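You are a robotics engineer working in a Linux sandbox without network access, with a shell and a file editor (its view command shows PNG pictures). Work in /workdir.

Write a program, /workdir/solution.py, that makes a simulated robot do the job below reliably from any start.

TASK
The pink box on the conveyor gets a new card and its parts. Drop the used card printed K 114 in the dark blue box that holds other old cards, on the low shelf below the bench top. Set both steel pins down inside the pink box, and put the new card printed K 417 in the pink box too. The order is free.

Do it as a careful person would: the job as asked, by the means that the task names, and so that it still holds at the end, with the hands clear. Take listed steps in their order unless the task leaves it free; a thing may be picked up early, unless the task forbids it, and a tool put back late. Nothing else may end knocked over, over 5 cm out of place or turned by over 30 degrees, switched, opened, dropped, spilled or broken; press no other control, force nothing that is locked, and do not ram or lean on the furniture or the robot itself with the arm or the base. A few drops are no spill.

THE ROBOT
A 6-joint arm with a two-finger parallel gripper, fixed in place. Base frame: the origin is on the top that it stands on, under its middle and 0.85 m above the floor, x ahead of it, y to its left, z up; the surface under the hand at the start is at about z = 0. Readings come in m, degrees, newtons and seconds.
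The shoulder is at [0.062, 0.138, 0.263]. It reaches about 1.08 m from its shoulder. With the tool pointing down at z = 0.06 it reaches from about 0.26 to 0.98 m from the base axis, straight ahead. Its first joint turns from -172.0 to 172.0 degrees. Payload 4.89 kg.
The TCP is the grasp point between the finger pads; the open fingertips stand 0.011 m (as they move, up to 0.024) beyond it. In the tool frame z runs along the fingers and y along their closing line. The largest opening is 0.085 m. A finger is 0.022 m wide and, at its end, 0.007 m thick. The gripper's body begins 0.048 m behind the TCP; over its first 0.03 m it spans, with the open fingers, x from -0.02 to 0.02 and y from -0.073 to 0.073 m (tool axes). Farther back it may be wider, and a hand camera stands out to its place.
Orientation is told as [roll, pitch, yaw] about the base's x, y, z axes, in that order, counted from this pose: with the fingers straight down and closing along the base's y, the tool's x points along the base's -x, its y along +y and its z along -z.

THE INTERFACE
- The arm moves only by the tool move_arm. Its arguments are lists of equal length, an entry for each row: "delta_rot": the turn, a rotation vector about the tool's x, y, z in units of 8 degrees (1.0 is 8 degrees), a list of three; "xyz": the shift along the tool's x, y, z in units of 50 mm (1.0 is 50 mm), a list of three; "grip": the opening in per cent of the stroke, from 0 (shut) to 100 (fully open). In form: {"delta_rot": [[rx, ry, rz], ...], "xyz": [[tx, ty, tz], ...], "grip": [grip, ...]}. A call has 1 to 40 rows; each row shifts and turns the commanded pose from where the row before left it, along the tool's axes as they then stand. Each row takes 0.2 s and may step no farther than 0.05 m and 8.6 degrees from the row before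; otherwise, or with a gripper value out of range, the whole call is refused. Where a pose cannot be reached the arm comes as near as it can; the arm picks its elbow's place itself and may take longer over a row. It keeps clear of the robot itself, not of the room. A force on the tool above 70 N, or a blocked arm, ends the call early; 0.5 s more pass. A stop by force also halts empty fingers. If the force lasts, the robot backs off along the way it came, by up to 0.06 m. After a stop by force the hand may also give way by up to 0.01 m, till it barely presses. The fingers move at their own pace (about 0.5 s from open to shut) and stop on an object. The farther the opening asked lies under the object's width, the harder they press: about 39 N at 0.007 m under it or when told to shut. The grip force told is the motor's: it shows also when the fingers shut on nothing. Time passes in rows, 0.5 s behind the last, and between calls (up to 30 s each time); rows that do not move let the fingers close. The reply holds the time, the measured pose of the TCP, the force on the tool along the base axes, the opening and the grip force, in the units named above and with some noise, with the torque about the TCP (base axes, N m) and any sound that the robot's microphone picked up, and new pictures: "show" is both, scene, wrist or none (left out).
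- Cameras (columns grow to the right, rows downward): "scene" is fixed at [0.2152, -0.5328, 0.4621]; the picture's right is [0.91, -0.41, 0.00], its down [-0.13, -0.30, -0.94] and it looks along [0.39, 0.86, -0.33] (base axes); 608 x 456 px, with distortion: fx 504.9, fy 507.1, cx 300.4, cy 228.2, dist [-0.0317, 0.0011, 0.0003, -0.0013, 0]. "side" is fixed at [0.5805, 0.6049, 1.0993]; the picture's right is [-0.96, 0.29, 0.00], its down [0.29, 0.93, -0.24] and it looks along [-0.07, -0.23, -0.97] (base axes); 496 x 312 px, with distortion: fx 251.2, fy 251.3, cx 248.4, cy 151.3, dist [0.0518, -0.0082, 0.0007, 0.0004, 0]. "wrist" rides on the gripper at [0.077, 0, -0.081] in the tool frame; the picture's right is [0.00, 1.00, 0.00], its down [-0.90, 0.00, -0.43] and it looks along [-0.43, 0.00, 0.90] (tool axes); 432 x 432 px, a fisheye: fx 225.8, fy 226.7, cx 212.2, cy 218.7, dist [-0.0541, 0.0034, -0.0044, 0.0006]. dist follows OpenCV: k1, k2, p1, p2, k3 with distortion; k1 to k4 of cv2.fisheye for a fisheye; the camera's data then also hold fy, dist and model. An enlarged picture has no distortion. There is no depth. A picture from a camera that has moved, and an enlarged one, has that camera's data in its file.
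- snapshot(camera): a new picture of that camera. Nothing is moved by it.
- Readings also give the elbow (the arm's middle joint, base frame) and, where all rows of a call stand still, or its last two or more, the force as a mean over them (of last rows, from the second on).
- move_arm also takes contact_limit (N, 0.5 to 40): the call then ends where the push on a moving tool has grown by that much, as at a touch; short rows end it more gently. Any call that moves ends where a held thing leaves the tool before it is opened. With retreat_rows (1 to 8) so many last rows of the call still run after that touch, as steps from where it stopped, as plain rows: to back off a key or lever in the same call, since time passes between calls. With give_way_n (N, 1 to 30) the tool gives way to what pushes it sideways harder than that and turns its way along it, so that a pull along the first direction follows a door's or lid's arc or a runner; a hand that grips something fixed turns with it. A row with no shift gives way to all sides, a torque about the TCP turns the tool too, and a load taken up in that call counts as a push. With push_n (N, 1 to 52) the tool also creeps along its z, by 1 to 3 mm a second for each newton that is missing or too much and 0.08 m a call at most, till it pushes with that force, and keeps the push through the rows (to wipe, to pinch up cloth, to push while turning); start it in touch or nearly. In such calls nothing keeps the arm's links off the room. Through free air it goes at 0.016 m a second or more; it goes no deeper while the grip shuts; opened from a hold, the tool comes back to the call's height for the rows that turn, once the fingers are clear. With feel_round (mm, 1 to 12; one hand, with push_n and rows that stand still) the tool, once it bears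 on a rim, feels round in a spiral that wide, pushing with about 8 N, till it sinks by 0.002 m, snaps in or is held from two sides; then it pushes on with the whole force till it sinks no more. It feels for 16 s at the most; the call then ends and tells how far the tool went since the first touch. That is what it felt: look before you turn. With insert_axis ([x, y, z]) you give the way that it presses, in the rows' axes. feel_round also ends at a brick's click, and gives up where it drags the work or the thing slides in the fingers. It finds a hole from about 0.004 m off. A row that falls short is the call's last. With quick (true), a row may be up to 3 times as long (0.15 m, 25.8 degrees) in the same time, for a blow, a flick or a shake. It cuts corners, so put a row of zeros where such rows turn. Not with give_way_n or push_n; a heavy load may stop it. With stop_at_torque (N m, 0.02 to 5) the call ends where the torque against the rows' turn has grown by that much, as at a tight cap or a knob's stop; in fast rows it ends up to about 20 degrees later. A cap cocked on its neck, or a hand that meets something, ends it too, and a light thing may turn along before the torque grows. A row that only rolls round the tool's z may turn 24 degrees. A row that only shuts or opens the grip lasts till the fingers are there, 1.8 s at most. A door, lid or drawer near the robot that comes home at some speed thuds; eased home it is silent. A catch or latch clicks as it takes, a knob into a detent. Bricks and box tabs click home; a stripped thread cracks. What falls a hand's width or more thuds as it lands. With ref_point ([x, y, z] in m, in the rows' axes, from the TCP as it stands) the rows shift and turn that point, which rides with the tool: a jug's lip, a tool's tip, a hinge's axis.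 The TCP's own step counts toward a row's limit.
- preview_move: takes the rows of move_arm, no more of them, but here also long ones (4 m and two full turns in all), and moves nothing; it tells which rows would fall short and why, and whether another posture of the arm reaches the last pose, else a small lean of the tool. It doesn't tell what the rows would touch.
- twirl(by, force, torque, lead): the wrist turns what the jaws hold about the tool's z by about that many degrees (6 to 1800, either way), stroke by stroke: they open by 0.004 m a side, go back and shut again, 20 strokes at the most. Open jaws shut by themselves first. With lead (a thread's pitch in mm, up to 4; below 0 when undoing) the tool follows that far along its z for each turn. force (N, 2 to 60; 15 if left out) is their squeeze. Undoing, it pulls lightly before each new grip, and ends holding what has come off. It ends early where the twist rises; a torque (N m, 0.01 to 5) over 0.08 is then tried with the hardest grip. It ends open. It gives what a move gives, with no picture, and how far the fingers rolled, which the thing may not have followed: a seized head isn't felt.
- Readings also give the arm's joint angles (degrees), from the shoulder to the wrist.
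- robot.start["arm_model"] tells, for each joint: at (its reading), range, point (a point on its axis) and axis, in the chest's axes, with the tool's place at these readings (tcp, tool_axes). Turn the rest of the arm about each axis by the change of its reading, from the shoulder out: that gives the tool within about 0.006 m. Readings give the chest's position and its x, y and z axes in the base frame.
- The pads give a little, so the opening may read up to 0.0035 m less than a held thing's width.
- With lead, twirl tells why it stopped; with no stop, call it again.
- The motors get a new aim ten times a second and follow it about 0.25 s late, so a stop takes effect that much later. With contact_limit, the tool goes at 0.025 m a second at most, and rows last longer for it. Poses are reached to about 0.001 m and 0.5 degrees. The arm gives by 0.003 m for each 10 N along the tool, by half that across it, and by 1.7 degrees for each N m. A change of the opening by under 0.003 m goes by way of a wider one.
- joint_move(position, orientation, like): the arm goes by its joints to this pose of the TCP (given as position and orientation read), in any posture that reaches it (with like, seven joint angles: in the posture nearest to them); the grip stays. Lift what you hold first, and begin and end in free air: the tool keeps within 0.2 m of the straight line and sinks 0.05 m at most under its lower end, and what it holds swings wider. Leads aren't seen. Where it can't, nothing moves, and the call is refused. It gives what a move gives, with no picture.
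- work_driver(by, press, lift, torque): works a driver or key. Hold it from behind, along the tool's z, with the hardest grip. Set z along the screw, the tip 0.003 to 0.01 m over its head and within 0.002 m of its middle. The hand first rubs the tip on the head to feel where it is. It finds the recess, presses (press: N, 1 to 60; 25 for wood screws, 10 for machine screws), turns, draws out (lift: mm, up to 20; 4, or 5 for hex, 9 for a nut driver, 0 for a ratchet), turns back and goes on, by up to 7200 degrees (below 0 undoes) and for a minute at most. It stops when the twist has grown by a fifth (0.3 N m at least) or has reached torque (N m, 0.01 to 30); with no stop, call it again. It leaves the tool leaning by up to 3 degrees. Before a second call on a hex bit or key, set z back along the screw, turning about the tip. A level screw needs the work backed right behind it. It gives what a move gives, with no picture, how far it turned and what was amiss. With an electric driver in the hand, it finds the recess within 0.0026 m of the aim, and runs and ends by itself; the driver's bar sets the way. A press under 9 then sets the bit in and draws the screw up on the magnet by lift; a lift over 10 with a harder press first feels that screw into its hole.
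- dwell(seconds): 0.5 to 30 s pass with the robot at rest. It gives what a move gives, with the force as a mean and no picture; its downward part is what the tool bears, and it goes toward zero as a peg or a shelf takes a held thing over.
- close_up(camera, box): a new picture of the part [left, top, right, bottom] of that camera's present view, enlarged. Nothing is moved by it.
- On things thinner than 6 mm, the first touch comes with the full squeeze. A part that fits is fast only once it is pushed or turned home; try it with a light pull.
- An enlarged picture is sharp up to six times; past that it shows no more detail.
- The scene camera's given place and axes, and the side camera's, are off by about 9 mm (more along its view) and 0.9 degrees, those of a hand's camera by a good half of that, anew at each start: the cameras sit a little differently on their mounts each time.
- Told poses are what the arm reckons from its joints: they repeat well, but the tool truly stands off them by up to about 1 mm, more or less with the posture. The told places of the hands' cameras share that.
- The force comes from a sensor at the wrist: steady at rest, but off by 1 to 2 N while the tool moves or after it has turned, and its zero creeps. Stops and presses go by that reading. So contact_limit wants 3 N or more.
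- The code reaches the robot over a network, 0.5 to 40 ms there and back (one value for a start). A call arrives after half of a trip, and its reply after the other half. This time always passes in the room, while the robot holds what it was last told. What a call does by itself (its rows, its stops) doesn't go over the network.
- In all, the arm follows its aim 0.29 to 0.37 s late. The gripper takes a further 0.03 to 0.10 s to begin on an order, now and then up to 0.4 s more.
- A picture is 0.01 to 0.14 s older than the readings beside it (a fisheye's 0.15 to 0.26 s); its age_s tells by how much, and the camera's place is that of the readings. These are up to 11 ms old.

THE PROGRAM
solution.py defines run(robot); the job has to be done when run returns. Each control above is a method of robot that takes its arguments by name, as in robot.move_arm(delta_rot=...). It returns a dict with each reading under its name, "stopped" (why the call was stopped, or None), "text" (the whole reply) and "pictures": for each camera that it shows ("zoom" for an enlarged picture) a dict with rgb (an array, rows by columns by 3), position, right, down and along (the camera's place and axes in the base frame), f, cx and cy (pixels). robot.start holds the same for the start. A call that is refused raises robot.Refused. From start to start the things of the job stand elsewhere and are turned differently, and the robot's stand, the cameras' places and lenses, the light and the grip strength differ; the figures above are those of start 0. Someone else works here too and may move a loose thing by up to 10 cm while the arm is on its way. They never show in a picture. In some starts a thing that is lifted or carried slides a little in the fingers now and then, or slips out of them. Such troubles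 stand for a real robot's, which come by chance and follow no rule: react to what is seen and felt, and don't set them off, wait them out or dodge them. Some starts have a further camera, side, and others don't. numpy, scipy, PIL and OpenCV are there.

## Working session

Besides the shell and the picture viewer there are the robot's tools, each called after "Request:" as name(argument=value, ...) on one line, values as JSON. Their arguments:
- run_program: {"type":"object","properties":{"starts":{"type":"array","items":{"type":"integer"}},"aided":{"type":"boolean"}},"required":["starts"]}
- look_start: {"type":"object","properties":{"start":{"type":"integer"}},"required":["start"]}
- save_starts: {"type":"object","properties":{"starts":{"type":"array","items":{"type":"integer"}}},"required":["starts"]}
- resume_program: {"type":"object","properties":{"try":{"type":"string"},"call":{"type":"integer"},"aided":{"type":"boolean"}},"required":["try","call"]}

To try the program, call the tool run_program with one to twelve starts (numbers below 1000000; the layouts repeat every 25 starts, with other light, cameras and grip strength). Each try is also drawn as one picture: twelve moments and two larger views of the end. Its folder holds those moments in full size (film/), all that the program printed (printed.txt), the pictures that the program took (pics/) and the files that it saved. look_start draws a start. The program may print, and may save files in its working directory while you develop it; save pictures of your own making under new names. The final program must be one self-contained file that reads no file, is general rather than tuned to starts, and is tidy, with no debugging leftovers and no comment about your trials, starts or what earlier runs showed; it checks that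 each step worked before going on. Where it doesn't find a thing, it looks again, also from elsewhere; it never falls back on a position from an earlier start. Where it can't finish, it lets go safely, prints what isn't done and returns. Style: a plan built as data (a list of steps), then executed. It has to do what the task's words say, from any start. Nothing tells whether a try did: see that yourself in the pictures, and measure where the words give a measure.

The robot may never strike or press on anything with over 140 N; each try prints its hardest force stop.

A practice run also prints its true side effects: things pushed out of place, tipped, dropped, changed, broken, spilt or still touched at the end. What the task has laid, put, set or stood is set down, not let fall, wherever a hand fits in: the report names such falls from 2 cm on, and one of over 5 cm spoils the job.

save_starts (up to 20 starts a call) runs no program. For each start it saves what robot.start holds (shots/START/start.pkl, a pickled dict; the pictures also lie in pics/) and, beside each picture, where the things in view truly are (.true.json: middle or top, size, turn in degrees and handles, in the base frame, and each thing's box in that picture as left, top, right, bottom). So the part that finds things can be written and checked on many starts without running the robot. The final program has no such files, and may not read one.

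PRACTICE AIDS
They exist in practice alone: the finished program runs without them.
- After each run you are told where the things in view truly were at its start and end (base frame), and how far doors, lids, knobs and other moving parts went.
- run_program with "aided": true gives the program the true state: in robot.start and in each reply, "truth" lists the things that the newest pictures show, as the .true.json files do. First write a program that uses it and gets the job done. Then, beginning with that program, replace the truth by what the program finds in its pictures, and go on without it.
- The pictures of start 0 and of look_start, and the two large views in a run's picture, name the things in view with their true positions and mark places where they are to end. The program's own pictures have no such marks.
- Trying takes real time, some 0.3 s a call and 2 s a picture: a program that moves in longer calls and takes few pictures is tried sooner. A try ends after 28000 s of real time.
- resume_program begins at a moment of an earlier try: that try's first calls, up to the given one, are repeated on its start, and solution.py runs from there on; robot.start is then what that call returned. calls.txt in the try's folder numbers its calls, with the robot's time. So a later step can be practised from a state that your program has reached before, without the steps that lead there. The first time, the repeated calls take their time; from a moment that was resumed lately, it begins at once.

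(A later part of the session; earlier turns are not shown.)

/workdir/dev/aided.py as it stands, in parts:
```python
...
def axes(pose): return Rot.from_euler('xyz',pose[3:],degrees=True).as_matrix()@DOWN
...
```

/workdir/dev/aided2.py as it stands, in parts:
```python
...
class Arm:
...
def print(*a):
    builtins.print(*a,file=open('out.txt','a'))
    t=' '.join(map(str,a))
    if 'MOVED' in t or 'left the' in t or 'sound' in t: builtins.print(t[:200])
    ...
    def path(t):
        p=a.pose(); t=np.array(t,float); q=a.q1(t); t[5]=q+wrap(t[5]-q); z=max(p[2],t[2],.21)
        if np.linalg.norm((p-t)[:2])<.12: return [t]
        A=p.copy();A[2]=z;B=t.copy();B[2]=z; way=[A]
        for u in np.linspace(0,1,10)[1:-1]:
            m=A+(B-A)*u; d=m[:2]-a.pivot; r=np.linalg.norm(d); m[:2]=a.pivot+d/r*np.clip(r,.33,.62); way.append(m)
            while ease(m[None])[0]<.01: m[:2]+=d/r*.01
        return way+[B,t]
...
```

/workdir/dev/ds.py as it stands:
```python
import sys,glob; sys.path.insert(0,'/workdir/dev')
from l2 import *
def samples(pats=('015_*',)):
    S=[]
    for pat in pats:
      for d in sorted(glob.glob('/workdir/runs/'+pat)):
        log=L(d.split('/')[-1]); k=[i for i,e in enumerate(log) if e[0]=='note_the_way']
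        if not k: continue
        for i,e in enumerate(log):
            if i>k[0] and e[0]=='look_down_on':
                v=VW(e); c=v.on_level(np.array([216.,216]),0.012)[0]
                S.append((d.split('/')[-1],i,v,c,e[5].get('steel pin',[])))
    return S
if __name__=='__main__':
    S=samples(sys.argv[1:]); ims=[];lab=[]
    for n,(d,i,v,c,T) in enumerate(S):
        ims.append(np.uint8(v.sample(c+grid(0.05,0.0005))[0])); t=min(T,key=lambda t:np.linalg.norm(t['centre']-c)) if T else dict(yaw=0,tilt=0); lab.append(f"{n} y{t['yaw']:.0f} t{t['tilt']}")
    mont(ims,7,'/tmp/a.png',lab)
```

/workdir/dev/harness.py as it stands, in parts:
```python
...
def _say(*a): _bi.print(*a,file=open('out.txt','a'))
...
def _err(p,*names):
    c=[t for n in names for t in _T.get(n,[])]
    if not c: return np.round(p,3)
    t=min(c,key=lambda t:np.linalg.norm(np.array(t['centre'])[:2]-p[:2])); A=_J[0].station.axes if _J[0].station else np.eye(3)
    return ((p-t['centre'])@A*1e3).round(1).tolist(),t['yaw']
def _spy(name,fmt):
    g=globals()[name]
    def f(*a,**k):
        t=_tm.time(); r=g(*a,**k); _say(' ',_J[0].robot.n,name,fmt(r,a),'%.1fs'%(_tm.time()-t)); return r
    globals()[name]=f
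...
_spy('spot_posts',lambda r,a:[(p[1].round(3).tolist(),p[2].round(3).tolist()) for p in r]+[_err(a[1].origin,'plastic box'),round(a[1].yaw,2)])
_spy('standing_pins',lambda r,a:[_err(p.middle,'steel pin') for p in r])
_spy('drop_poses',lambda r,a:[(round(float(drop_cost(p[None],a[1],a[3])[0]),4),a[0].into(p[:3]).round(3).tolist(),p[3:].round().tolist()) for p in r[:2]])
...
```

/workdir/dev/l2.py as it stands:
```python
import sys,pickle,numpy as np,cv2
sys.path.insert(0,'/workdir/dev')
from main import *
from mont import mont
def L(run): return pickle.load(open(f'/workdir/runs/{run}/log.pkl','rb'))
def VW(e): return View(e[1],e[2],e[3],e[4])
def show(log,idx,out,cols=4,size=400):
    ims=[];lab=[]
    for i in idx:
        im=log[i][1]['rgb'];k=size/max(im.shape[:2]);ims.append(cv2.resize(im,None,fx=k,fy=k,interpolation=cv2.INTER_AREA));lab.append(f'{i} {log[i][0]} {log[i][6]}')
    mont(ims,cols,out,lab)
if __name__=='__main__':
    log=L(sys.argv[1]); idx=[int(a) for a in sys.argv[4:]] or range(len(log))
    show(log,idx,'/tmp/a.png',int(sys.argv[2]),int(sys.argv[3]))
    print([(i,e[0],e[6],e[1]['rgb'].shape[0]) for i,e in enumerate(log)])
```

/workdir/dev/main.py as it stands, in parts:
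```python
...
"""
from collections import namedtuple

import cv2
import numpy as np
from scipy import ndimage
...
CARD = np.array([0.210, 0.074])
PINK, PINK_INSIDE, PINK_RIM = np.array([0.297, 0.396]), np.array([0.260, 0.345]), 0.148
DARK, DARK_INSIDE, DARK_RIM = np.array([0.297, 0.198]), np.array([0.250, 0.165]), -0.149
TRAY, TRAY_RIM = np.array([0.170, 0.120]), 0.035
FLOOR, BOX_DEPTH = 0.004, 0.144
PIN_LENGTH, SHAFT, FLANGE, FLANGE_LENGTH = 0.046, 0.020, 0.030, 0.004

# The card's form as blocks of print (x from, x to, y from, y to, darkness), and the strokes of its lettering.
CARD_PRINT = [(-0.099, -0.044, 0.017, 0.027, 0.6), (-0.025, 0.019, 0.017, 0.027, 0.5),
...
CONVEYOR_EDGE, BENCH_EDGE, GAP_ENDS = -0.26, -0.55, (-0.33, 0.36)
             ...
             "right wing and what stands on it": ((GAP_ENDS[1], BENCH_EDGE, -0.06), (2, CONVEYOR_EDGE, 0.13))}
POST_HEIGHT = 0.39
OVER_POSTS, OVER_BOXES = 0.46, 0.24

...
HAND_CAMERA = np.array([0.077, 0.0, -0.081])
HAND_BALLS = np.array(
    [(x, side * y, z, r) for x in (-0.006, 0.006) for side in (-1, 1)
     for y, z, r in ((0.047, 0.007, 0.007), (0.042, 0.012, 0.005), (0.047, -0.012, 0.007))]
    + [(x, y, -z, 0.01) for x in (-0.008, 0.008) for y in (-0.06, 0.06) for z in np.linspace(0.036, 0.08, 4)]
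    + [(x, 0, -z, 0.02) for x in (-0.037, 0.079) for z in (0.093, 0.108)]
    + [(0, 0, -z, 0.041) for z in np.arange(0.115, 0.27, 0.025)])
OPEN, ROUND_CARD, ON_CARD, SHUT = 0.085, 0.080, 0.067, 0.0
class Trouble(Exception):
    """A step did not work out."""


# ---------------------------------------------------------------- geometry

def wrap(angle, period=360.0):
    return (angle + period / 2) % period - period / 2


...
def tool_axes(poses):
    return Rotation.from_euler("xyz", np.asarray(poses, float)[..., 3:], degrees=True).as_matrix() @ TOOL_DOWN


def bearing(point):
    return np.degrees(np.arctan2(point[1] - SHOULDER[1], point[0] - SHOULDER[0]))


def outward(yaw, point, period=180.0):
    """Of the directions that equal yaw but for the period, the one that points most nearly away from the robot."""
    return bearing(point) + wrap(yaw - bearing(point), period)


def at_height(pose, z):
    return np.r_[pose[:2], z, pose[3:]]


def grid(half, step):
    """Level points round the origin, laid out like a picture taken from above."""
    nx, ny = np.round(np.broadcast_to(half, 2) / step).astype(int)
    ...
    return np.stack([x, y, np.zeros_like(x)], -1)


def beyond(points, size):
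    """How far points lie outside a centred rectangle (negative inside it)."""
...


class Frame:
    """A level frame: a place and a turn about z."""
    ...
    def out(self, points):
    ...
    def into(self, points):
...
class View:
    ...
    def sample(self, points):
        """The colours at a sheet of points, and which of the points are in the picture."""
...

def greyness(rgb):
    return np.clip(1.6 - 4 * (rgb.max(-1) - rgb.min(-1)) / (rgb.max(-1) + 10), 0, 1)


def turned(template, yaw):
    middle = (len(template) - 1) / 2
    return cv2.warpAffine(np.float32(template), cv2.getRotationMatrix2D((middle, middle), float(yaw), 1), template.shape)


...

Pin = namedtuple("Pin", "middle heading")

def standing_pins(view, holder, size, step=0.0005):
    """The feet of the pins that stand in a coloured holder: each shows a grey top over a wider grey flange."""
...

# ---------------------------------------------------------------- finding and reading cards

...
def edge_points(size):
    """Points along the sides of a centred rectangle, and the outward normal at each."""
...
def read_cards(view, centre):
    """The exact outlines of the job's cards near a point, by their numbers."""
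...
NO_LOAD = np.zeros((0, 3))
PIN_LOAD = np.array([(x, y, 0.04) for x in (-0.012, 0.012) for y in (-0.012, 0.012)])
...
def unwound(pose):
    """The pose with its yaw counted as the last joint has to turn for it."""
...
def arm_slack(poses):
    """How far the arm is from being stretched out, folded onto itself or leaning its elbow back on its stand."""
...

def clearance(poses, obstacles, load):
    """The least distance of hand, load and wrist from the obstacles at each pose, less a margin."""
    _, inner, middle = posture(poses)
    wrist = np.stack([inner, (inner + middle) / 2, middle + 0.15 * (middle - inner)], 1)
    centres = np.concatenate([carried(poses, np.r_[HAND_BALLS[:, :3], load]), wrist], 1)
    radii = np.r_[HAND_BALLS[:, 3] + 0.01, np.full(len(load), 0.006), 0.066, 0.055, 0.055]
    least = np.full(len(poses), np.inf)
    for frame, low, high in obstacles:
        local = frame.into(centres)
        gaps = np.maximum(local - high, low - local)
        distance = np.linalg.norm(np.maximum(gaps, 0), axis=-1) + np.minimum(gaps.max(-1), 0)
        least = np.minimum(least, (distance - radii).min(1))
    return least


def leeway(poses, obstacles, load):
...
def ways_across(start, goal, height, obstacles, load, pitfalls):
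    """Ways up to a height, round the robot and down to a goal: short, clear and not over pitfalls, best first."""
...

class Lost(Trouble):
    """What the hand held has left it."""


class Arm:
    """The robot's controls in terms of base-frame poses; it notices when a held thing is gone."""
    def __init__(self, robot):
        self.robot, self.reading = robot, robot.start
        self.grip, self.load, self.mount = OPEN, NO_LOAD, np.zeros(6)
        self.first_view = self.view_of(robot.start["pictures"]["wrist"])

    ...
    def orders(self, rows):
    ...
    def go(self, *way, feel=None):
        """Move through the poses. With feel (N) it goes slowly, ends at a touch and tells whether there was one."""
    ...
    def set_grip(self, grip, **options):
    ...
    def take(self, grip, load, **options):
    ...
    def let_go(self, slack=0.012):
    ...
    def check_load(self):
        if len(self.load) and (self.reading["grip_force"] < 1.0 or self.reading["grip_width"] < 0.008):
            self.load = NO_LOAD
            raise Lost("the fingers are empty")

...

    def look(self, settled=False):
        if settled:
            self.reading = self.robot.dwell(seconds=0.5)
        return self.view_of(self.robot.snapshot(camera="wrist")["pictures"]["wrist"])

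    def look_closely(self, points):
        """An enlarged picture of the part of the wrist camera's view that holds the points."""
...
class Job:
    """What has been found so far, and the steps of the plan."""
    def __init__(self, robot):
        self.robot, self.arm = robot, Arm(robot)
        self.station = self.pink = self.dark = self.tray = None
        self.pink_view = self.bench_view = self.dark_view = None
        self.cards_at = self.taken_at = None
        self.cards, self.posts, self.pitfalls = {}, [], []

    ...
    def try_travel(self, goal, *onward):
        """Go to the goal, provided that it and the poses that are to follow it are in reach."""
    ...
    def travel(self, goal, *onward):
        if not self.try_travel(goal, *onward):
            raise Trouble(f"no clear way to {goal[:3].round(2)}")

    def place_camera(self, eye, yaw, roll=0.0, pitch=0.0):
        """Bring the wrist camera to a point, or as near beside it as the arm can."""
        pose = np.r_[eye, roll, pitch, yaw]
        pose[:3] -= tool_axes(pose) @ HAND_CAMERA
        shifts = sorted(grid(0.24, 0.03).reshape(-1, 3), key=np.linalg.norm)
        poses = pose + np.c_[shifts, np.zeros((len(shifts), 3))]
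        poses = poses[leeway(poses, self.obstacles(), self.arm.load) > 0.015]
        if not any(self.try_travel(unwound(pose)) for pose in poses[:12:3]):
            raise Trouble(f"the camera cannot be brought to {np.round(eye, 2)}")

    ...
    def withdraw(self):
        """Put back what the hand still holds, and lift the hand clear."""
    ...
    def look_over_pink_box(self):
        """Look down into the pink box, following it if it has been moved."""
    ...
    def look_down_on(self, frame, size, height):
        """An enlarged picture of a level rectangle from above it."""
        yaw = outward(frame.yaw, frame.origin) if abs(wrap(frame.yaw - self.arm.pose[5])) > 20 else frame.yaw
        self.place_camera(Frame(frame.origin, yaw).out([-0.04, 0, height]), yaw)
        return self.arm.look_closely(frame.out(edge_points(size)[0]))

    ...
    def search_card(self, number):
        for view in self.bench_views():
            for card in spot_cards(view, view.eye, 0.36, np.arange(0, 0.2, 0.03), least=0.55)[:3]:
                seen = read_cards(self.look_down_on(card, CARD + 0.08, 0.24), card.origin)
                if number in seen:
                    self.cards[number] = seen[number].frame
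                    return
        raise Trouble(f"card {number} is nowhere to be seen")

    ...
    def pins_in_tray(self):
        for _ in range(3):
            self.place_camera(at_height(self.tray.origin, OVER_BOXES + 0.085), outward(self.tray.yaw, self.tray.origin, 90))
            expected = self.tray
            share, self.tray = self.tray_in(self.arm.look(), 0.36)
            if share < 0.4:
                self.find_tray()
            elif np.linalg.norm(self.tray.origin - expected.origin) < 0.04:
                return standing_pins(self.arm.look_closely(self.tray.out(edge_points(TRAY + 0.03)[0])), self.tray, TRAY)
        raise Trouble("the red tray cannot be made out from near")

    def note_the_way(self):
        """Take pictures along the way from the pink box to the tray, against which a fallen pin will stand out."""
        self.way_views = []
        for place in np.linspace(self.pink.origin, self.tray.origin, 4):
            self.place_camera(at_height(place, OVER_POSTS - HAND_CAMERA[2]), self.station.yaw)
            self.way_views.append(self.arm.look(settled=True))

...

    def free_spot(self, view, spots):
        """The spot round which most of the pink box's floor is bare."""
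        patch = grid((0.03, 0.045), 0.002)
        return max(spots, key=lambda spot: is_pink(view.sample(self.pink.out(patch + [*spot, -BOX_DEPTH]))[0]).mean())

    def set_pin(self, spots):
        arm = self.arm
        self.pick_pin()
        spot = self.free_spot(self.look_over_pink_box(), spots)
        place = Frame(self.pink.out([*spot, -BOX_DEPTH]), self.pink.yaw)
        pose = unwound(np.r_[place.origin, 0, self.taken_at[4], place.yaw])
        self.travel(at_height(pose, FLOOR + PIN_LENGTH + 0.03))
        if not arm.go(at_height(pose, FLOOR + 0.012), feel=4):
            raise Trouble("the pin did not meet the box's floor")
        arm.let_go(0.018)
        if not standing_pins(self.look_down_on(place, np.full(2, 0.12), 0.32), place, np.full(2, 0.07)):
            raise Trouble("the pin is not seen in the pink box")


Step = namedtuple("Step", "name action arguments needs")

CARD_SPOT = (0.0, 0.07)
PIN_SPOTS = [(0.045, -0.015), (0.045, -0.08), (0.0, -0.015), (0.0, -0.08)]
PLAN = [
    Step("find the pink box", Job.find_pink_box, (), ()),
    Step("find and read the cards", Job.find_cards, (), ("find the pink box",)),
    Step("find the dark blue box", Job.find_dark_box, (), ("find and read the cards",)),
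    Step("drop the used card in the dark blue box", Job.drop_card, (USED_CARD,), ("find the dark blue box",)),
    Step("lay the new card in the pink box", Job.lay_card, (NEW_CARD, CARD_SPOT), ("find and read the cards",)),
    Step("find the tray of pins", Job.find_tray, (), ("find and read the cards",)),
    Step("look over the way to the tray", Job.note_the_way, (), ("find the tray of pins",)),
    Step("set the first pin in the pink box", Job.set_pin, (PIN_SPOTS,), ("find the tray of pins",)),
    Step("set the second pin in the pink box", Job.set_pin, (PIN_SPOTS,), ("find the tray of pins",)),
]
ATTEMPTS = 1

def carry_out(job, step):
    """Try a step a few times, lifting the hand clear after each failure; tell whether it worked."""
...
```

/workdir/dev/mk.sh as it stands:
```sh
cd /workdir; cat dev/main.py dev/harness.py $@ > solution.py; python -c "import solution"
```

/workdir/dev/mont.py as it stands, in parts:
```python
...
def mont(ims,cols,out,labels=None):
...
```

View /tmp/a.png

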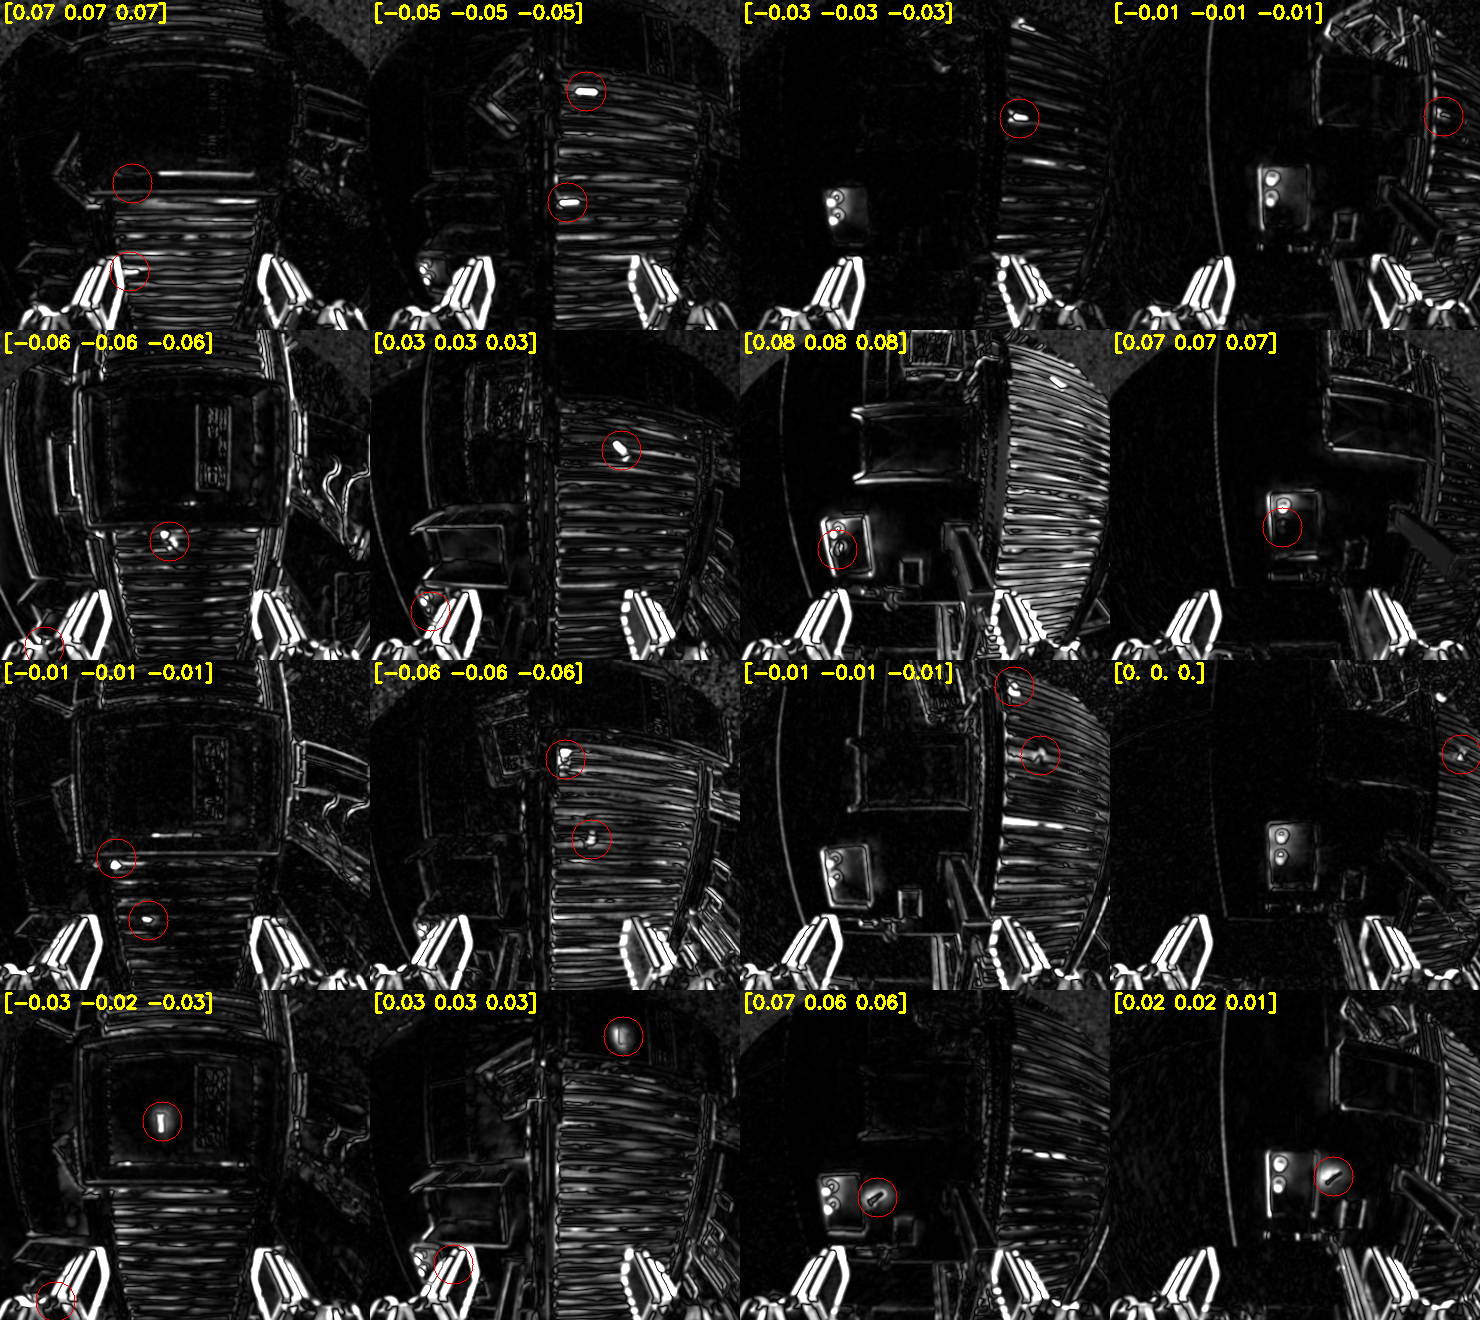

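```bash
cd /workdir && cp dev/main.py dev/main_v1.py && python - <<'E'
s=open('dev/main.py').read()
def rep(a,b,n=1):
    global s
    assert s.count(a)==n,(s.count(a),a)
    s=s.replace(a,b)
def cut(a,b,new):
    global s
    i=s.index(a); j=s.index(b,i); s=s[:i]+new+s[j:]
cut("def greyness(","def turned(","")
cut('Pin = namedtuple(','# ---------------------------------------------------------------- finding and reading','''Pin = namedtuple("Pin", "middle heading likeness")


def pin_shapes():
    """What a pin shows from above: its heading (None if upright) and its edges, as complex points and normals."""
    across = np.linspace(-0.92, 0.92, 14)
    arc = np.sqrt(1 - across ** 2) + 1j * across
    yield None, [(z, side * arc * width / 2, arc) for side in (-1, 1)
                 for z, width in ((FLOOR + PIN_LENGTH, SHAFT - 0.001), (PIN_LOW, FLANGE))]
    for tilt in np.radians([42, 52, 62, 78, 98, 110, 122]):
        half, squash = np.sin(tilt) * PIN_LENGTH / 2, abs(np.cos(tilt))
        oval, normals = squash * arc.real + 1j * across, arc.real + 1j * squash * across
        inner = half - oval * (SHAFT / 2 - 0.001) if tilt < 1.2 else FLANGE_LENGTH - half + oval * FLANGE / 2
        edges = [(points, normals) for points in (half + oval * (SHAFT / 2 - 0.0005), -half - oval * FLANGE / 2, inner)]
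        edges += [(half * np.linspace(-0.4, 0.9, 14) + side * SHAFT / 2, np.full(14, side)) for side in (-1j, 1j)]
        for heading in range(0, 360, 6):
            turn = np.exp(1j * np.radians(heading))
            yield heading, [(PIN_LOW, turn * points, turn * normals) for points, normals in edges]


def edge_agreement(view, points, directions):
    """For each of so many directions, how plainly an edge faces that way at each point (from -1 to 1)."""
    rgb, seen = view.sample(points)
    down, right = np.gradient(cv2.GaussianBlur(np.log(rgb + 20), (0, 0), 1.2), axis=(0, 1))
    doubled = (right - 1j * down) ** 2
    strength = np.abs(doubled).sum(-1)
    field = seen * doubled.sum(-1) / (strength + 0.3 * cv2.GaussianBlur(strength, (0, 0), 5) + 0.001)
    return [np.float32((field * np.exp(-2j * np.pi * k / directions)).real) for k in range(directions)]


def spot_pins(view, place, half, least=0.3, step=0.0006, directions=30):
    """The upright or lying pins within a rectangle round a place, best first."""
    pad = round(0.032 / step)
    sheet = place.out(grid(half + pad * step, step)) * [1, 1, 0]
    fields = {z: edge_agreement(view, sheet + [0, 0, z], directions) for z in (PIN_LOW, FLOOR + PIN_LENGTH)}
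    middles = sheet[pad:-pad, pad:-pad]
    rows, columns, _ = middles.shape
    best, headings = np.zeros((rows, columns), np.float32), np.full((rows, columns), None)
    for heading, edges in pin_shapes():
        fits = np.zeros((len(edges), rows, columns), np.float32)
        for fit, (z, points, normals) in zip(fits, edges):
            cells = np.c_[pad - points.imag / step, pad + points.real / step, np.angle(normals) / np.pi * directions]
            for i, j, k in np.round(cells).astype(int):
                fit += fields[z][k % directions][i:i + rows, j:j + columns]
            fit /= len(points)
        score = (fits.mean(0) + fits.min(0)) / 2
        headings[score > best], best = heading, np.maximum(score, best)
    peaks = (best == ndimage.maximum_filter(best, round(0.04 / step))) & (best > least)
    pins = [Pin(middle + [0, 0, FLOOR + PIN_LENGTH / 2], None, likeness) if heading is None
            else Pin(middle + [0, 0, PIN_LOW], place.yaw + heading, likeness)
            for middle, heading, likeness in zip(middles[peaks], headings[peaks], best[peaks])]
    return sorted(pins, key=lambda pin: -pin.likeness)


''')
rep("0.046, 0.020, 0.030, 0.004\n","0.046, 0.020, 0.030, 0.004\nPIN_LOW = FLOOR + FLANGE_LENGTH\n")
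rep("TRAY, TRAY_RIM = np.array([0.170, 0.120]), 0.035\n","TRAY, TRAY_RIM = np.array([0.170, 0.120]), 0.035\nBIN = np.array([0.160, 0.240])\n")
rep("POST_HEIGHT = 0.39\n","RAIL = ((-2, CONVEYOR_EDGE, 0), (2, CONVEYOR_EDGE + 0.07, 0.025))\nPOST_HEIGHT = 0.39\n")
cut("HAND_BALLS = np.array(","    + [(x, y, -z, 0.01)","HAND_BALLS = np.array(\n")
rep("    + [(x, y, -z, 0.01)","    [(x, y, -z, 0.01)")
rep('''def clearance(poses, obstacles, load):
    """The least distance of hand, load and wrist from the obstacles at each pose, less a margin."""
''','''def finger_balls(opening):
    """The fingers as balls (x, y, z, radius) in the tool's frame; they reach farther as they shut."""
    tip = 0.011 + 0.013 * np.sqrt(1 - (opening / OPEN) ** 2)
    return np.array([(x, side * (opening / 2 + y), tip - z, r) for x in (-0.006, 0.006) for side in (-1, 1)
                     for y, z, r in ((0.007, 0.009, 0.007), (0.002, 0.004, 0.005), (0.007, 0.028, 0.007))])


def walls(frame, outside, inside, depth):
    """The four walls under a rim, as obstacles."""
    return [(Frame(frame.origin, frame.yaw + 90 * k), (inside[k % 2] / 2, -outside[1 - k % 2] / 2, -depth),
             (outside[k % 2] / 2, outside[1 - k % 2] / 2, 0)) for k in range(4)]


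def clearance(poses, obstacles, load, opening=ROUND_CARD, margin=0.01):
    """The least distance of hand, load and wrist from the obstacles at each pose, less a margin."""
    hand = np.r_[finger_balls(opening), HAND_BALLS]
''')
rep("np.r_[HAND_BALLS[:, :3], load]","np.r_[hand[:, :3], load]")
rep("np.r_[HAND_BALLS[:, 3] + 0.01,","np.r_[hand[:, 3] + margin,")
rep('''    def look(self, settled=False):
        if settled:
            self.reading = self.robot.dwell(seconds=0.5)
''','''    def look(self):
''')
rep('''class Lost(Trouble):
    """What the hand held has left it."""


''','')
rep('''            raise Lost("the fingers are empty")''','''            self.losses.append(self.pose[:3])
            raise Trouble("the fingers are empty")''')
rep("self.grip, self.load, self.mount = OPEN, NO_LOAD, np.zeros(6)","self.grip, self.load, self.mount, self.losses = OPEN, NO_LOAD, np.zeros(6), []")
rep("self.cards, self.posts, self.pitfalls = {}, [], []","self.cards, self.posts, self.pitfalls, self.pins_set = {}, [], [], []\n        self.rng = np.random.default_rng(0)")
rep('''                return standing_pins(self.arm.look_closely(self.tray.out(edge_points(TRAY + 0.03)[0])), self.tray, TRAY)
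''','''                view = self.arm.look_closely(self.tray.out(edge_points(TRAY + 0.03)[0]))
                return spot_pins(view, self.tray, TRAY / 2 - 0.012)
''')
cut("    def note_the_way(","    def free_spot(",'''    def pins_near(self, point, half, least=0.3):
        """The pins round a point, but for those that have been set down in the pink box."""
        place = Frame(at_height(point, 0), self.station.yaw)
        pins = spot_pins(self.look_down_on(place, np.full(2, 2 * half + 0.07), 0.32), place, half, least)
        return [pin for pin in pins
                if all(np.linalg.norm((pin.middle - other.middle)[:2]) > 0.015 for other in self.pins_set)]

    def find_pin(self):
        """A pin in the tray, or else one that lies round a place where the hand lost something."""
        for pin in self.pins_in_tray():
            return pin
        for offset in sorted(grid(0.36, 0.18).reshape(-1, 3), key=np.linalg.norm)[:13]:
            for loss in self.arm.losses[:-3:-1] or [self.tray.origin]:
                with suppress(OutOfReach):
                    for rough in self.pins_near(loss + self.station.axes @ offset, 0.1, least=0.26)[:3]:
                        for pin in self.pins_near(rough.middle, 0.025):
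                            return pin
        raise Trouble("no pin is to be seen")

    def grips_on(self, pin):
        """Poses that grip a pin, one from each side, with its width between the fingers; the roomiest first."""
        lying, grips = pin.heading is not None, []
        tray = walls(self.tray, TRAY, TRAY - 0.006, TRAY_RIM)
        others = (walls(self.pink, PINK - 0.02, PINK_INSIDE, PINK_RIM) + walls(self.pink, PINK, PINK_INSIDE, 0.05)
                  + walls(self.cards_at, BIN, BIN - 0.01, self.cards_at.origin[2]) + [(self.station, *RAIL)])
        choices = (product((0, -0.008, 0.008), (0, -15, 15, -30, 30), (0, -15, 15)) if lying
                   else product([0], (0, -15, -25), [0]))
        shift, pitch, twist = np.array(list(choices)).T
        for turn in (0, 90, 180, 270):
            side = Frame(pin.middle, turn + (pin.heading if lying else self.tray.yaw))
            width = PIN_LENGTH if lying and turn % 180 else SHAFT
            behind = shift + lying * 0.015 * np.sin(np.radians(pitch))
            places = side.out(np.c_[behind, 0 * shift, np.full(len(shift), 0.004 if lying else 0.018)])
            poses = np.c_[places, 0 * pitch, pitch, side.yaw + twist]
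            between = np.linspace([0, -width / 2, 0], [0, width / 2, 0], 5)
            in_tray, elsewhere = (clearance(poses + [0, 0, 0.012, 0, 0, 0], obstacles, between, width + 0.012, 0)
                                  for obstacles in (tray, others))
            cost = (abs(wrap(side.yaw - bearing(pin.middle))) + 5e3 * abs(shift) + 6 * abs(pitch) + 3 * abs(twist)
                    + 2e4 * np.maximum(0.005 - (np.minimum(in_tray, elsewhere) if lying else elsewhere), 0))
            if lying:
                in_groove = abs(wrap(pin.heading - self.station.yaw - 90, 180)) < 20
                cost += 150 * (in_groove == (width == SHAFT)) + self.rng.uniform(0, 50, len(cost))
            usable = (leeway(poses, self.posts, NO_LOAD) > 0) & (in_tray > -0.004 if lying else True)
            usable &= arm_slack(np.array([at_height(pose, OVER_BOXES) for pose in poses])) > 0
            if usable.any():
                grips.append((cost[usable].min(), unwound(poses[usable][cost[usable].argmin()]), width))
        return [grip for _, *grip in sorted(grips, key=lambda entry: entry[0])]

    def pick_pin(self):
        arm = self.arm
        arm.grip = OPEN
        for pose, width in self.grips_on(self.find_pin()):
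            arm.grip = width + 0.014
            along = np.r_[tool_axes(pose)[:, 2], 0, 0, 0]
            above = at_height(pose - 0.15 * along, OVER_BOXES - 0.05)
            if not self.try_travel(above, pose):
                continue
            arm.go(pose - 0.015 * along, feel=4)
            if arm.pose[2] < pose[2] + 0.023:
                arm.set_grip(width + 0.004)
                arm.go(pose, feel=4)
                self.taken_at = arm.pose
                arm.take(SHUT, PIN_LOAD)
                return arm.go(above)
            arm.go(above)
        raise Trouble("the fingers do not get round the pin")

''')
cut("    def set_pin(","Step = namedtuple",'''    def set_pin(self, spots):
        arm = self.arm
        self.pick_pin()
        place = self.pink.out([*self.free_spot(self.look_over_pink_box(), spots), 0])
        upright = self.taken_at[2] > 0.04
        pose = unwound(np.r_[place, 0, upright * self.taken_at[4], self.pink.yaw])
        self.travel(at_height(pose, FLOOR + PIN_LENGTH + 0.04))
        if not arm.go(at_height(pose, FLOOR + 0.012), feel=4):
            raise Trouble("the pin did not meet the box's floor")
        arm.let_go(0.018)
        pins = self.pins_near(place, 0.05)
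        if not pins:
            arm.losses.append(place)
            raise Trouble("the pin is not seen where it was set down")
        self.pins_set.append(min(pins, key=lambda pin: np.linalg.norm((pin.middle - place)[:2])))


''')
rep("[0]).mean())\n","[0]).mean().round(2))\n")
rep('''    Step("look over the way to the tray", Job.note_the_way, (), ("find the tray of pins",)),
''','')
rep("from collections import namedtuple\n","from collections import namedtuple\nfrom contextlib import suppress\nfrom itertools import product\n")
rep('''    """A step did not work out."""
''','''    """A step did not work out."""


class OutOfReach(Trouble):
    """The arm has no clear way to a pose."""
''')
rep('raise Trouble(f"no clear way to {goal','raise OutOfReach(f"no clear way to {goal')
rep('raise Trouble(f"the camera cannot','raise OutOfReach(f"the camera cannot')
rep('''        yaw = outward(frame.yaw, frame.origin) if abs(wrap(frame.yaw - self.arm.pose[5])) > 20 else frame.yaw
        self.place_camera(Frame(frame.origin, yaw).out([-0.04, 0, height]), yaw)
''','''        self.place_camera(frame.out([-0.02, 0, height]), frame.yaw)
''')
rep('''                seen = read_cards(self.look_down_on(card, CARD + 0.08, 0.24), card.origin)
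''','''                card = Frame(card.origin, outward(card.yaw, card.origin))
                seen = read_cards(self.look_down_on(card, CARD + 0.08, 0.26), card.origin)
''')
rep("ATTEMPTS = 1","ATTEMPTS = 4")
open('dev/main.py','w').write(s)
h=open('dev/harness.py').read()
h=h.replace("_spy('standing_pins',lambda r,a:[_err(p.middle,'steel pin') for p in r])","_spy('spot_pins',lambda r,a:[(round(float(p.likeness),2),p.heading and round(p.heading),_err(p.middle,'steel pin')[0]) for p in r])")
open('dev/harness.py','w').write(h)
E
cat > /tmp/t.py <<'E'
import sys,time,glob; sys.path.insert(0,'dev')
from ds import *
good=[];bad=[];errs=[];ts=[]
for d in sorted(glob.glob('runs/01[3-6]_*')):
    log=L(d[5:])
    for i,e in enumerate(log):
        if e[0]=='pins_in_tray' and e[1]['f']>300:
            t=e[5]['parts tray'][0]; fr=Frame(t['centre'],t['yaw']); t0=time.time(); r=spot_pins(VW(e),fr,TRAY/2-0.012,0.1); ts.append(time.time()-t0)
            T=[np.array(u['centre']) for u in e[5]['steel pin'] if beyond(fr.into(u['centre']),TRAY)<0]
            for c in T:
                m=[p for p in r if np.linalg.norm(p.middle-c)<0.006]; good.append(m[0].likeness if m else 0); errs+= [np.linalg.norm(p.middle-c) for p in m]
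            bad+=[p.likeness for p in r if all(np.linalg.norm(p.middle-c)>0.006 for c in T)]
print(len(good),np.sort(good)[:8].round(2),np.sort(bad)[-8:].round(2),np.max(errs),np.mean(ts))
S=samples(('015_*','016_*')); o=[]
for n,(d,i,v,c,T) in enumerate(S):
    r=spot_pins(v,Frame(c,10),0.04,0.1); o.append([(round(float(p.likeness),2),round(1e3*min(np.linalg.norm((p.middle-u['centre'])[:2]) for u in T))) for p in r[:1]][0])
print(o)
E
python /tmp/t.py
```

```text
55 [0. 0. 0. 0. 0. 0. 0. 0.] [0.34 0.36 0.36 0.37 0.38 0.39 0.39 0.41] 0.0026076809620810193 0.8128766172072467
[(0.49, 4), (0.5, 2), (0.6, 1), (0.62, 0), (0.62, 1), (0.35, 2), (0.33, 13), (0.35, 7), (0.35, 3), (0.21, 47), (0.54, 2), (0.47, 2), (0.33, 4), (0.45, 2), (0.5, 4), (0.36, 5), (0.51, 2), (0.4, 7), (0.44, 3), (0.44, 3), (0.52, 2), (0.37, 2), (0.35, 1), (0.45, 1), (0.34, 4), (0.44, 1)]
```

```bash
cd /workdir && cat > /tmp/t.py <<'E'
import sys,time,glob; sys.path.insert(0,'dev')
from ds import *
import main
ims=[];lab=[]; G=[]
allsh=main.pin_shapes
for d in sorted(glob.glob('runs/01[3-6]_*')):
    log=L(d[5:])
    for i,e in enumerate(log):
        if e[0]=='pins_in_tray' and e[1]['f']>300:
            t=e[5]['parts tray'][0]; fr=Frame(t['centre'],t['yaw']); v=VW(e); r=spot_pins(v,fr,TRAY/2-0.012,0.1)
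            T=[np.array(u['centre']) for u in e[5]['steel pin'] if beyond(fr.into(u['centre']),TRAY)<0]
            g=[max([p.likeness for p in r if np.linalg.norm(p.middle-c)<0.006],default=0) for c in T]; G+=g
            b=[p for p in r if p.likeness>0.27 and all(np.linalg.norm(p.middle-c)>0.006 for c in T)]
            if (g and min(g)<0.42) or b:
                print(d[5:],i,[fr.into(c).round(3)[:2].tolist() for c in T],[(round(float(p.likeness),2),p.heading,fr.into(p.middle).round(3)[:2].tolist()) for p in r[:3]],fr.into(v.eye).round(2))
                ims.append(cv2.resize(v.rgb,(240,240))); lab.append(d[-3:])
print(np.sort(G).round(2)[:20])
if ims: mont(ims[:6],6,'/tmp/a.png',lab[:6])
E
python /tmp/t.py | cut -c1-220 | tail -12
```

```text
015_start152 21 [[-0.053, -0.023], [-0.001, -0.028]] [(0.52, None, [-0.053, -0.023]), (0.39, 45.0, [-0.006, -0.038]), (0.23, -45.0, [-0.06, 0.044])] [-0.1   0.03  0.31]
016_start153 20 [[-0.052, -0.025], [-0.001, -0.028]] [(0.61, None, [-0.05, -0.026]), (0.39, None, [-0.001, -0.028]), (0.22, -45.0, [-0.061, 0.043])] [-0.09 -0.    0.31]
016_start153 27 [[-0.001, -0.028]] [(0.39, 33.0, [-0.005, -0.037]), (0.19, None, [0.065, 0.046]), (0.19, -45.0, [-0.059, 0.043])] [-0.1   0.02  0.31]
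016_start155 20 [[-0.052, -0.026], [-0.002, -0.029]] [(0.62, None, [-0.051, -0.026]), (0.37, None, [-0.001, -0.028]), (0.22, None, [0.065, 0.043])] [-0.09 -0.01  0.3 ]
016_start160 20 [[-0.052, -0.025], [-0.002, -0.029]] [(0.53, None, [-0.052, -0.024]), (0.39, None, [-0.002, -0.027]), (0.26, -45.0, [-0.067, 0.045])] [-0.1   0.    0.31]
016_start160 27 [[-0.002, -0.029]] [(0.39, None, [-0.002, -0.027]), (0.24, -45.0, [-0.061, 0.044]), (0.22, None, [0.064, 0.042])] [-0.09  0.    0.31]
016_start163 20 [[-0.052, -0.026], [-0.002, -0.029]] [(0.55, None, [-0.052, -0.026]), (0.38, None, [-0.001, -0.031]), (0.28, 0.0, [-0.061, 0.042])] [-0.07 -0.03  0.3 ]
016_start163 22 [[-0.052, -0.036], [-0.002, -0.027]] [(0.54, None, [-0.052, -0.038]), (0.34, 92.0, [-0.008, -0.039]), (0.23, 2.0, [-0.067, 0.043])] [-0.09  0.01  0.3 ]
016_start165 20 [[-0.052, -0.026], [-0.002, -0.029]] [(0.56, None, [-0.052, -0.028]), (0.38, 84.0, [-0.007, -0.041]), (0.23, 0.0, [-0.064, 0.043])] [-0.09 -0.    0.3 ]
016_start165 27 [[-0.002, -0.029]] [(0.36, 90.0, [-0.008, -0.04]), (0.22, 0.0, [-0.061, 0.043]), (0.21, None, [0.067, 0.038])] [-0.08 -0.    0.3 ]
[0.   0.   0.   0.   0.   0.   0.   0.   0.   0.33 0.35 0.36 0.37 0.37
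 0.38 0.38 0.38 0.39 0.39 0.39]
```

```bash
cd /workdir && python - <<'E'
s=open('dev/main.py').read()
a='''    yield None, [(z, side * arc * width / 2, arc) for side in (-1, 1)
                 for z, width in ((FLOOR + PIN_LENGTH, SHAFT - 0.001), (PIN_LOW, FLANGE))]
'''
b='''    ring = np.exp(2j * np.pi * np.arange(30) / 30)
    yield None, [(FLOOR + PIN_LENGTH, ring * (SHAFT - 0.001) / 2, ring), (PIN_LOW, ring * FLANGE / 2, ring)]
'''
assert a in s; s=s.replace(a,b)
a="score = (fits.mean(0) + fits.min(0)) / 2\n"; s=s.replace(a,a)
open('dev/main.py','w').write(s)
E
cat > /tmp/t3.py <<'E'
import sys,time,glob; sys.path.insert(0,'dev')
from ds import *
import main,itertools
sh=list(main.pin_shapes()); ring=np.exp(2j*np.pi*np.arange(30)/30)
D=[]
for d in sorted(glob.glob('runs/01[3-6]_*')):
    for i,e in enumerate(L(d[5:])):
        if e[0]=='pins_in_tray' and e[1]['f']>300:
            t=e[5]['parts tray'][0]; fr=Frame(t['centre'],t['yaw']); D.append((VW(e),fr,[np.array(u['centre']) for u in e[5]['steel pin'] if beyond(fr.into(u['centre']),TRAY)<0]))
def ev(shapes,rad):
    main.pin_shapes=lambda:shapes; G=[];B=[]
    for v,fr,T in D:
        r=spot_pins(v,fr,TRAY/2-0.012,0.05); G+=[max([p.likeness for p in r if np.linalg.norm((p.middle-c)[:2])<rad],default=0) for c in T]; B+=[p.likeness for p in r if all(np.linalg.norm((p.middle-c)[:2])>rad for c in T)]
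    return np.array(G),np.sort(B)
Ly,B=ev(sh[1:],0.03); print('lying',np.sort(Ly)[-6:].round(2),B[-4:].round(2))
for r1 in (0.0085,0.009,0.0095,0.01):
  for r2 in (0.0145,0.015):
    G,B=ev([(None,[(0.05,ring*r1,ring),(PIN_LOW,ring*r2,ring)])],0.005); print(r1,r2,np.sort(G)[:5].round(2),G.mean().round(2),B[-3:].round(2),np.sort(G-Ly)[:4].round(2))
E
python /tmp/t3.py
```

```text
lying [0.4  0.4  0.4  0.41 0.41 0.45] [0.25 0.26 0.28 0.28]
0.0085 0.0145 [0.57 0.58 0.58 0.59 0.59] 0.68 [0.28 0.28 0.28] [0.19 0.19 0.2  0.21]
0.0085 0.015 [0.57 0.57 0.58 0.58 0.59] 0.67 [0.27 0.27 0.28] [0.17 0.18 0.2  0.2 ]
0.009 0.0145 [0.59 0.61 0.62 0.62 0.62] 0.68 [0.28 0.28 0.28] [0.2  0.23 0.25 0.25]
0.009 0.015 [0.59 0.6  0.61 0.61 0.62] 0.67 [0.27 0.28 0.28] [0.19 0.23 0.24 0.24]
0.0095 0.0145 [0.58 0.59 0.6  0.6  0.6 ] 0.66 [0.28 0.28 0.28] [0.21 0.22 0.22 0.23]
0.0095 0.015 [0.54 0.57 0.58 0.58 0.59] 0.64 [0.27 0.28 0.28] [0.19 0.21 0.21 0.23]
0.01 0.0145 [0.5  0.56 0.56 0.57 0.57] 0.62 [0.28 0.28 0.28] [0.19 0.19 0.19 0.19]
0.01 0.015 [0.49 0.55 0.55 0.55 0.55] 0.6 [0.27 0.27 0.28] [0.16 0.17 0.17 0.19]
```

```bash
cd /workdir && python - <<'E'
s=open('dev/main.py').read()
def rep(a,b,n=1):
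    global s
    assert s.count(a)==n,(s.count(a),a)
    s=s.replace(a,b)
def cut(a,b,new):
    global s
    i=s.index(a); j=s.index(b,i); s=s[:i]+new+s[j:]
rep("ring * (SHAFT - 0.001) / 2","ring * (SHAFT / 2 - 0.001)")
rep("score = (fits.mean(0) + fits.min(0)) / 2\n","score = (fits.mean(0) + fits.min(0)) / 2 - 0.08 * (heading is None)\n")
rep("TRAY / 2 - 0.012)","TRAY / 2 - 0.012, least=0.35)")
cut("    def find_pin(self)","    def grips_on(",'''    def fallen_pins(self):
        """What looks like a pin round the places where the hand lost something, working outward from them."""
        for offset in sorted(grid(0.36, 0.18).reshape(-1, 3), key=np.linalg.norm)[:13]:
            for loss in self.arm.losses[:-3:-1] or [self.tray.origin]:
                with suppress(OutOfReach):
                    for rough in self.pins_near(loss + self.station.axes @ offset, 0.1, least=0.27)[:2]:
                        yield from self.pins_near(rough.middle, 0.025)[:1]

    def find_pin(self):
        found = []
        for pin in chain(self.pins_in_tray(), self.fallen_pins()):
            found.append(pin)
            if pin.likeness > 0.38:
                break
        if not found:
            raise Trouble("no pin is to be seen")
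        return max(found, key=lambda pin: pin.likeness)

''')
rep("import product","import chain, product")
open('dev/main.py','w').write(s)
E
cat > dev/x1.py <<'E'

# experiment: let pins fall, and have the program find and pick them again
def _run(robot):
    job=Job(robot); arm=job.arm
    for step in PLAN[:6]: carry_out(job,step)
    rng=np.random.default_rng(int(abs(robot.start['pictures']['wrist']['rgb'].astype(int).sum()))%9999)
    fp=job.find_pin
    def find():
        n=robot.n; p=fp(); t=min(_T['steel pin'],key=lambda t:np.linalg.norm(t['centre']-p.middle))
        _say('FOUND',robot.n-n,job.station.into(p.middle).round(3)[:2].tolist(),p.heading and round(wrap(p.heading-job.station.yaw)),round(float(p.likeness),2),'err',round(1e3*np.linalg.norm((p.middle-t['centre'])[:2])),'tilt',t['tilt']); return p
    job.find_pin=find
    for it in range(5):
        if not carry_out(job,Step('pick',Job.pick_pin,(),())): break
        try:
            if rng.random()<0.2:
                p=arm.pose; p[2]=rng.uniform(0.15,0.22); p[3]+=15; arm.go(p); arm.let_go(0.02)
            else:
                goal=unwound(np.r_[job.pink.out([0.05,-0.02,0.12]),0,0,job.pink.yaw]) if np.linalg.norm(job.station.into(arm.pose[:3])[:2])>0.4 else unwound(np.r_[at_height(job.tray.origin,0.24)-0.08*job.station.axes[:,0],0,0,job.pink.yaw])
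                arm.go(at_height(arm.pose,0.24))
                ways=ways_across(arm.pose,goal,OVER_BOXES,job.obstacles(),arm.load,job.pitfalls)
                if not ways: _say('NOWAY'); ways=ways_across(arm.pose,goal,OVER_POSTS,job.obstacles(),arm.load,job.pitfalls)
                rows=arm.rows(ways[0],0.03,6)[:40]; k=int(rng.integers(2,len(rows)-2)); rows=rows[:k+4]; o=arm.orders(rows); o['grip']=[0 if i<k else 80 for i in range(len(rows))]
                arm.reading=robot.move_arm(**o); arm.load=NO_LOAD
            arm.losses.append(arm.pose[:3])
        except Trouble as e: _say('FAIL',e)
        arm.grip=OPEN; job.withdraw()
    else:
        for step in PLAN[6:]: carry_out(job,step)
ATTEMPTS=2
E
sh dev/mk.sh dev/x1.py
```

```text
(no output)
```

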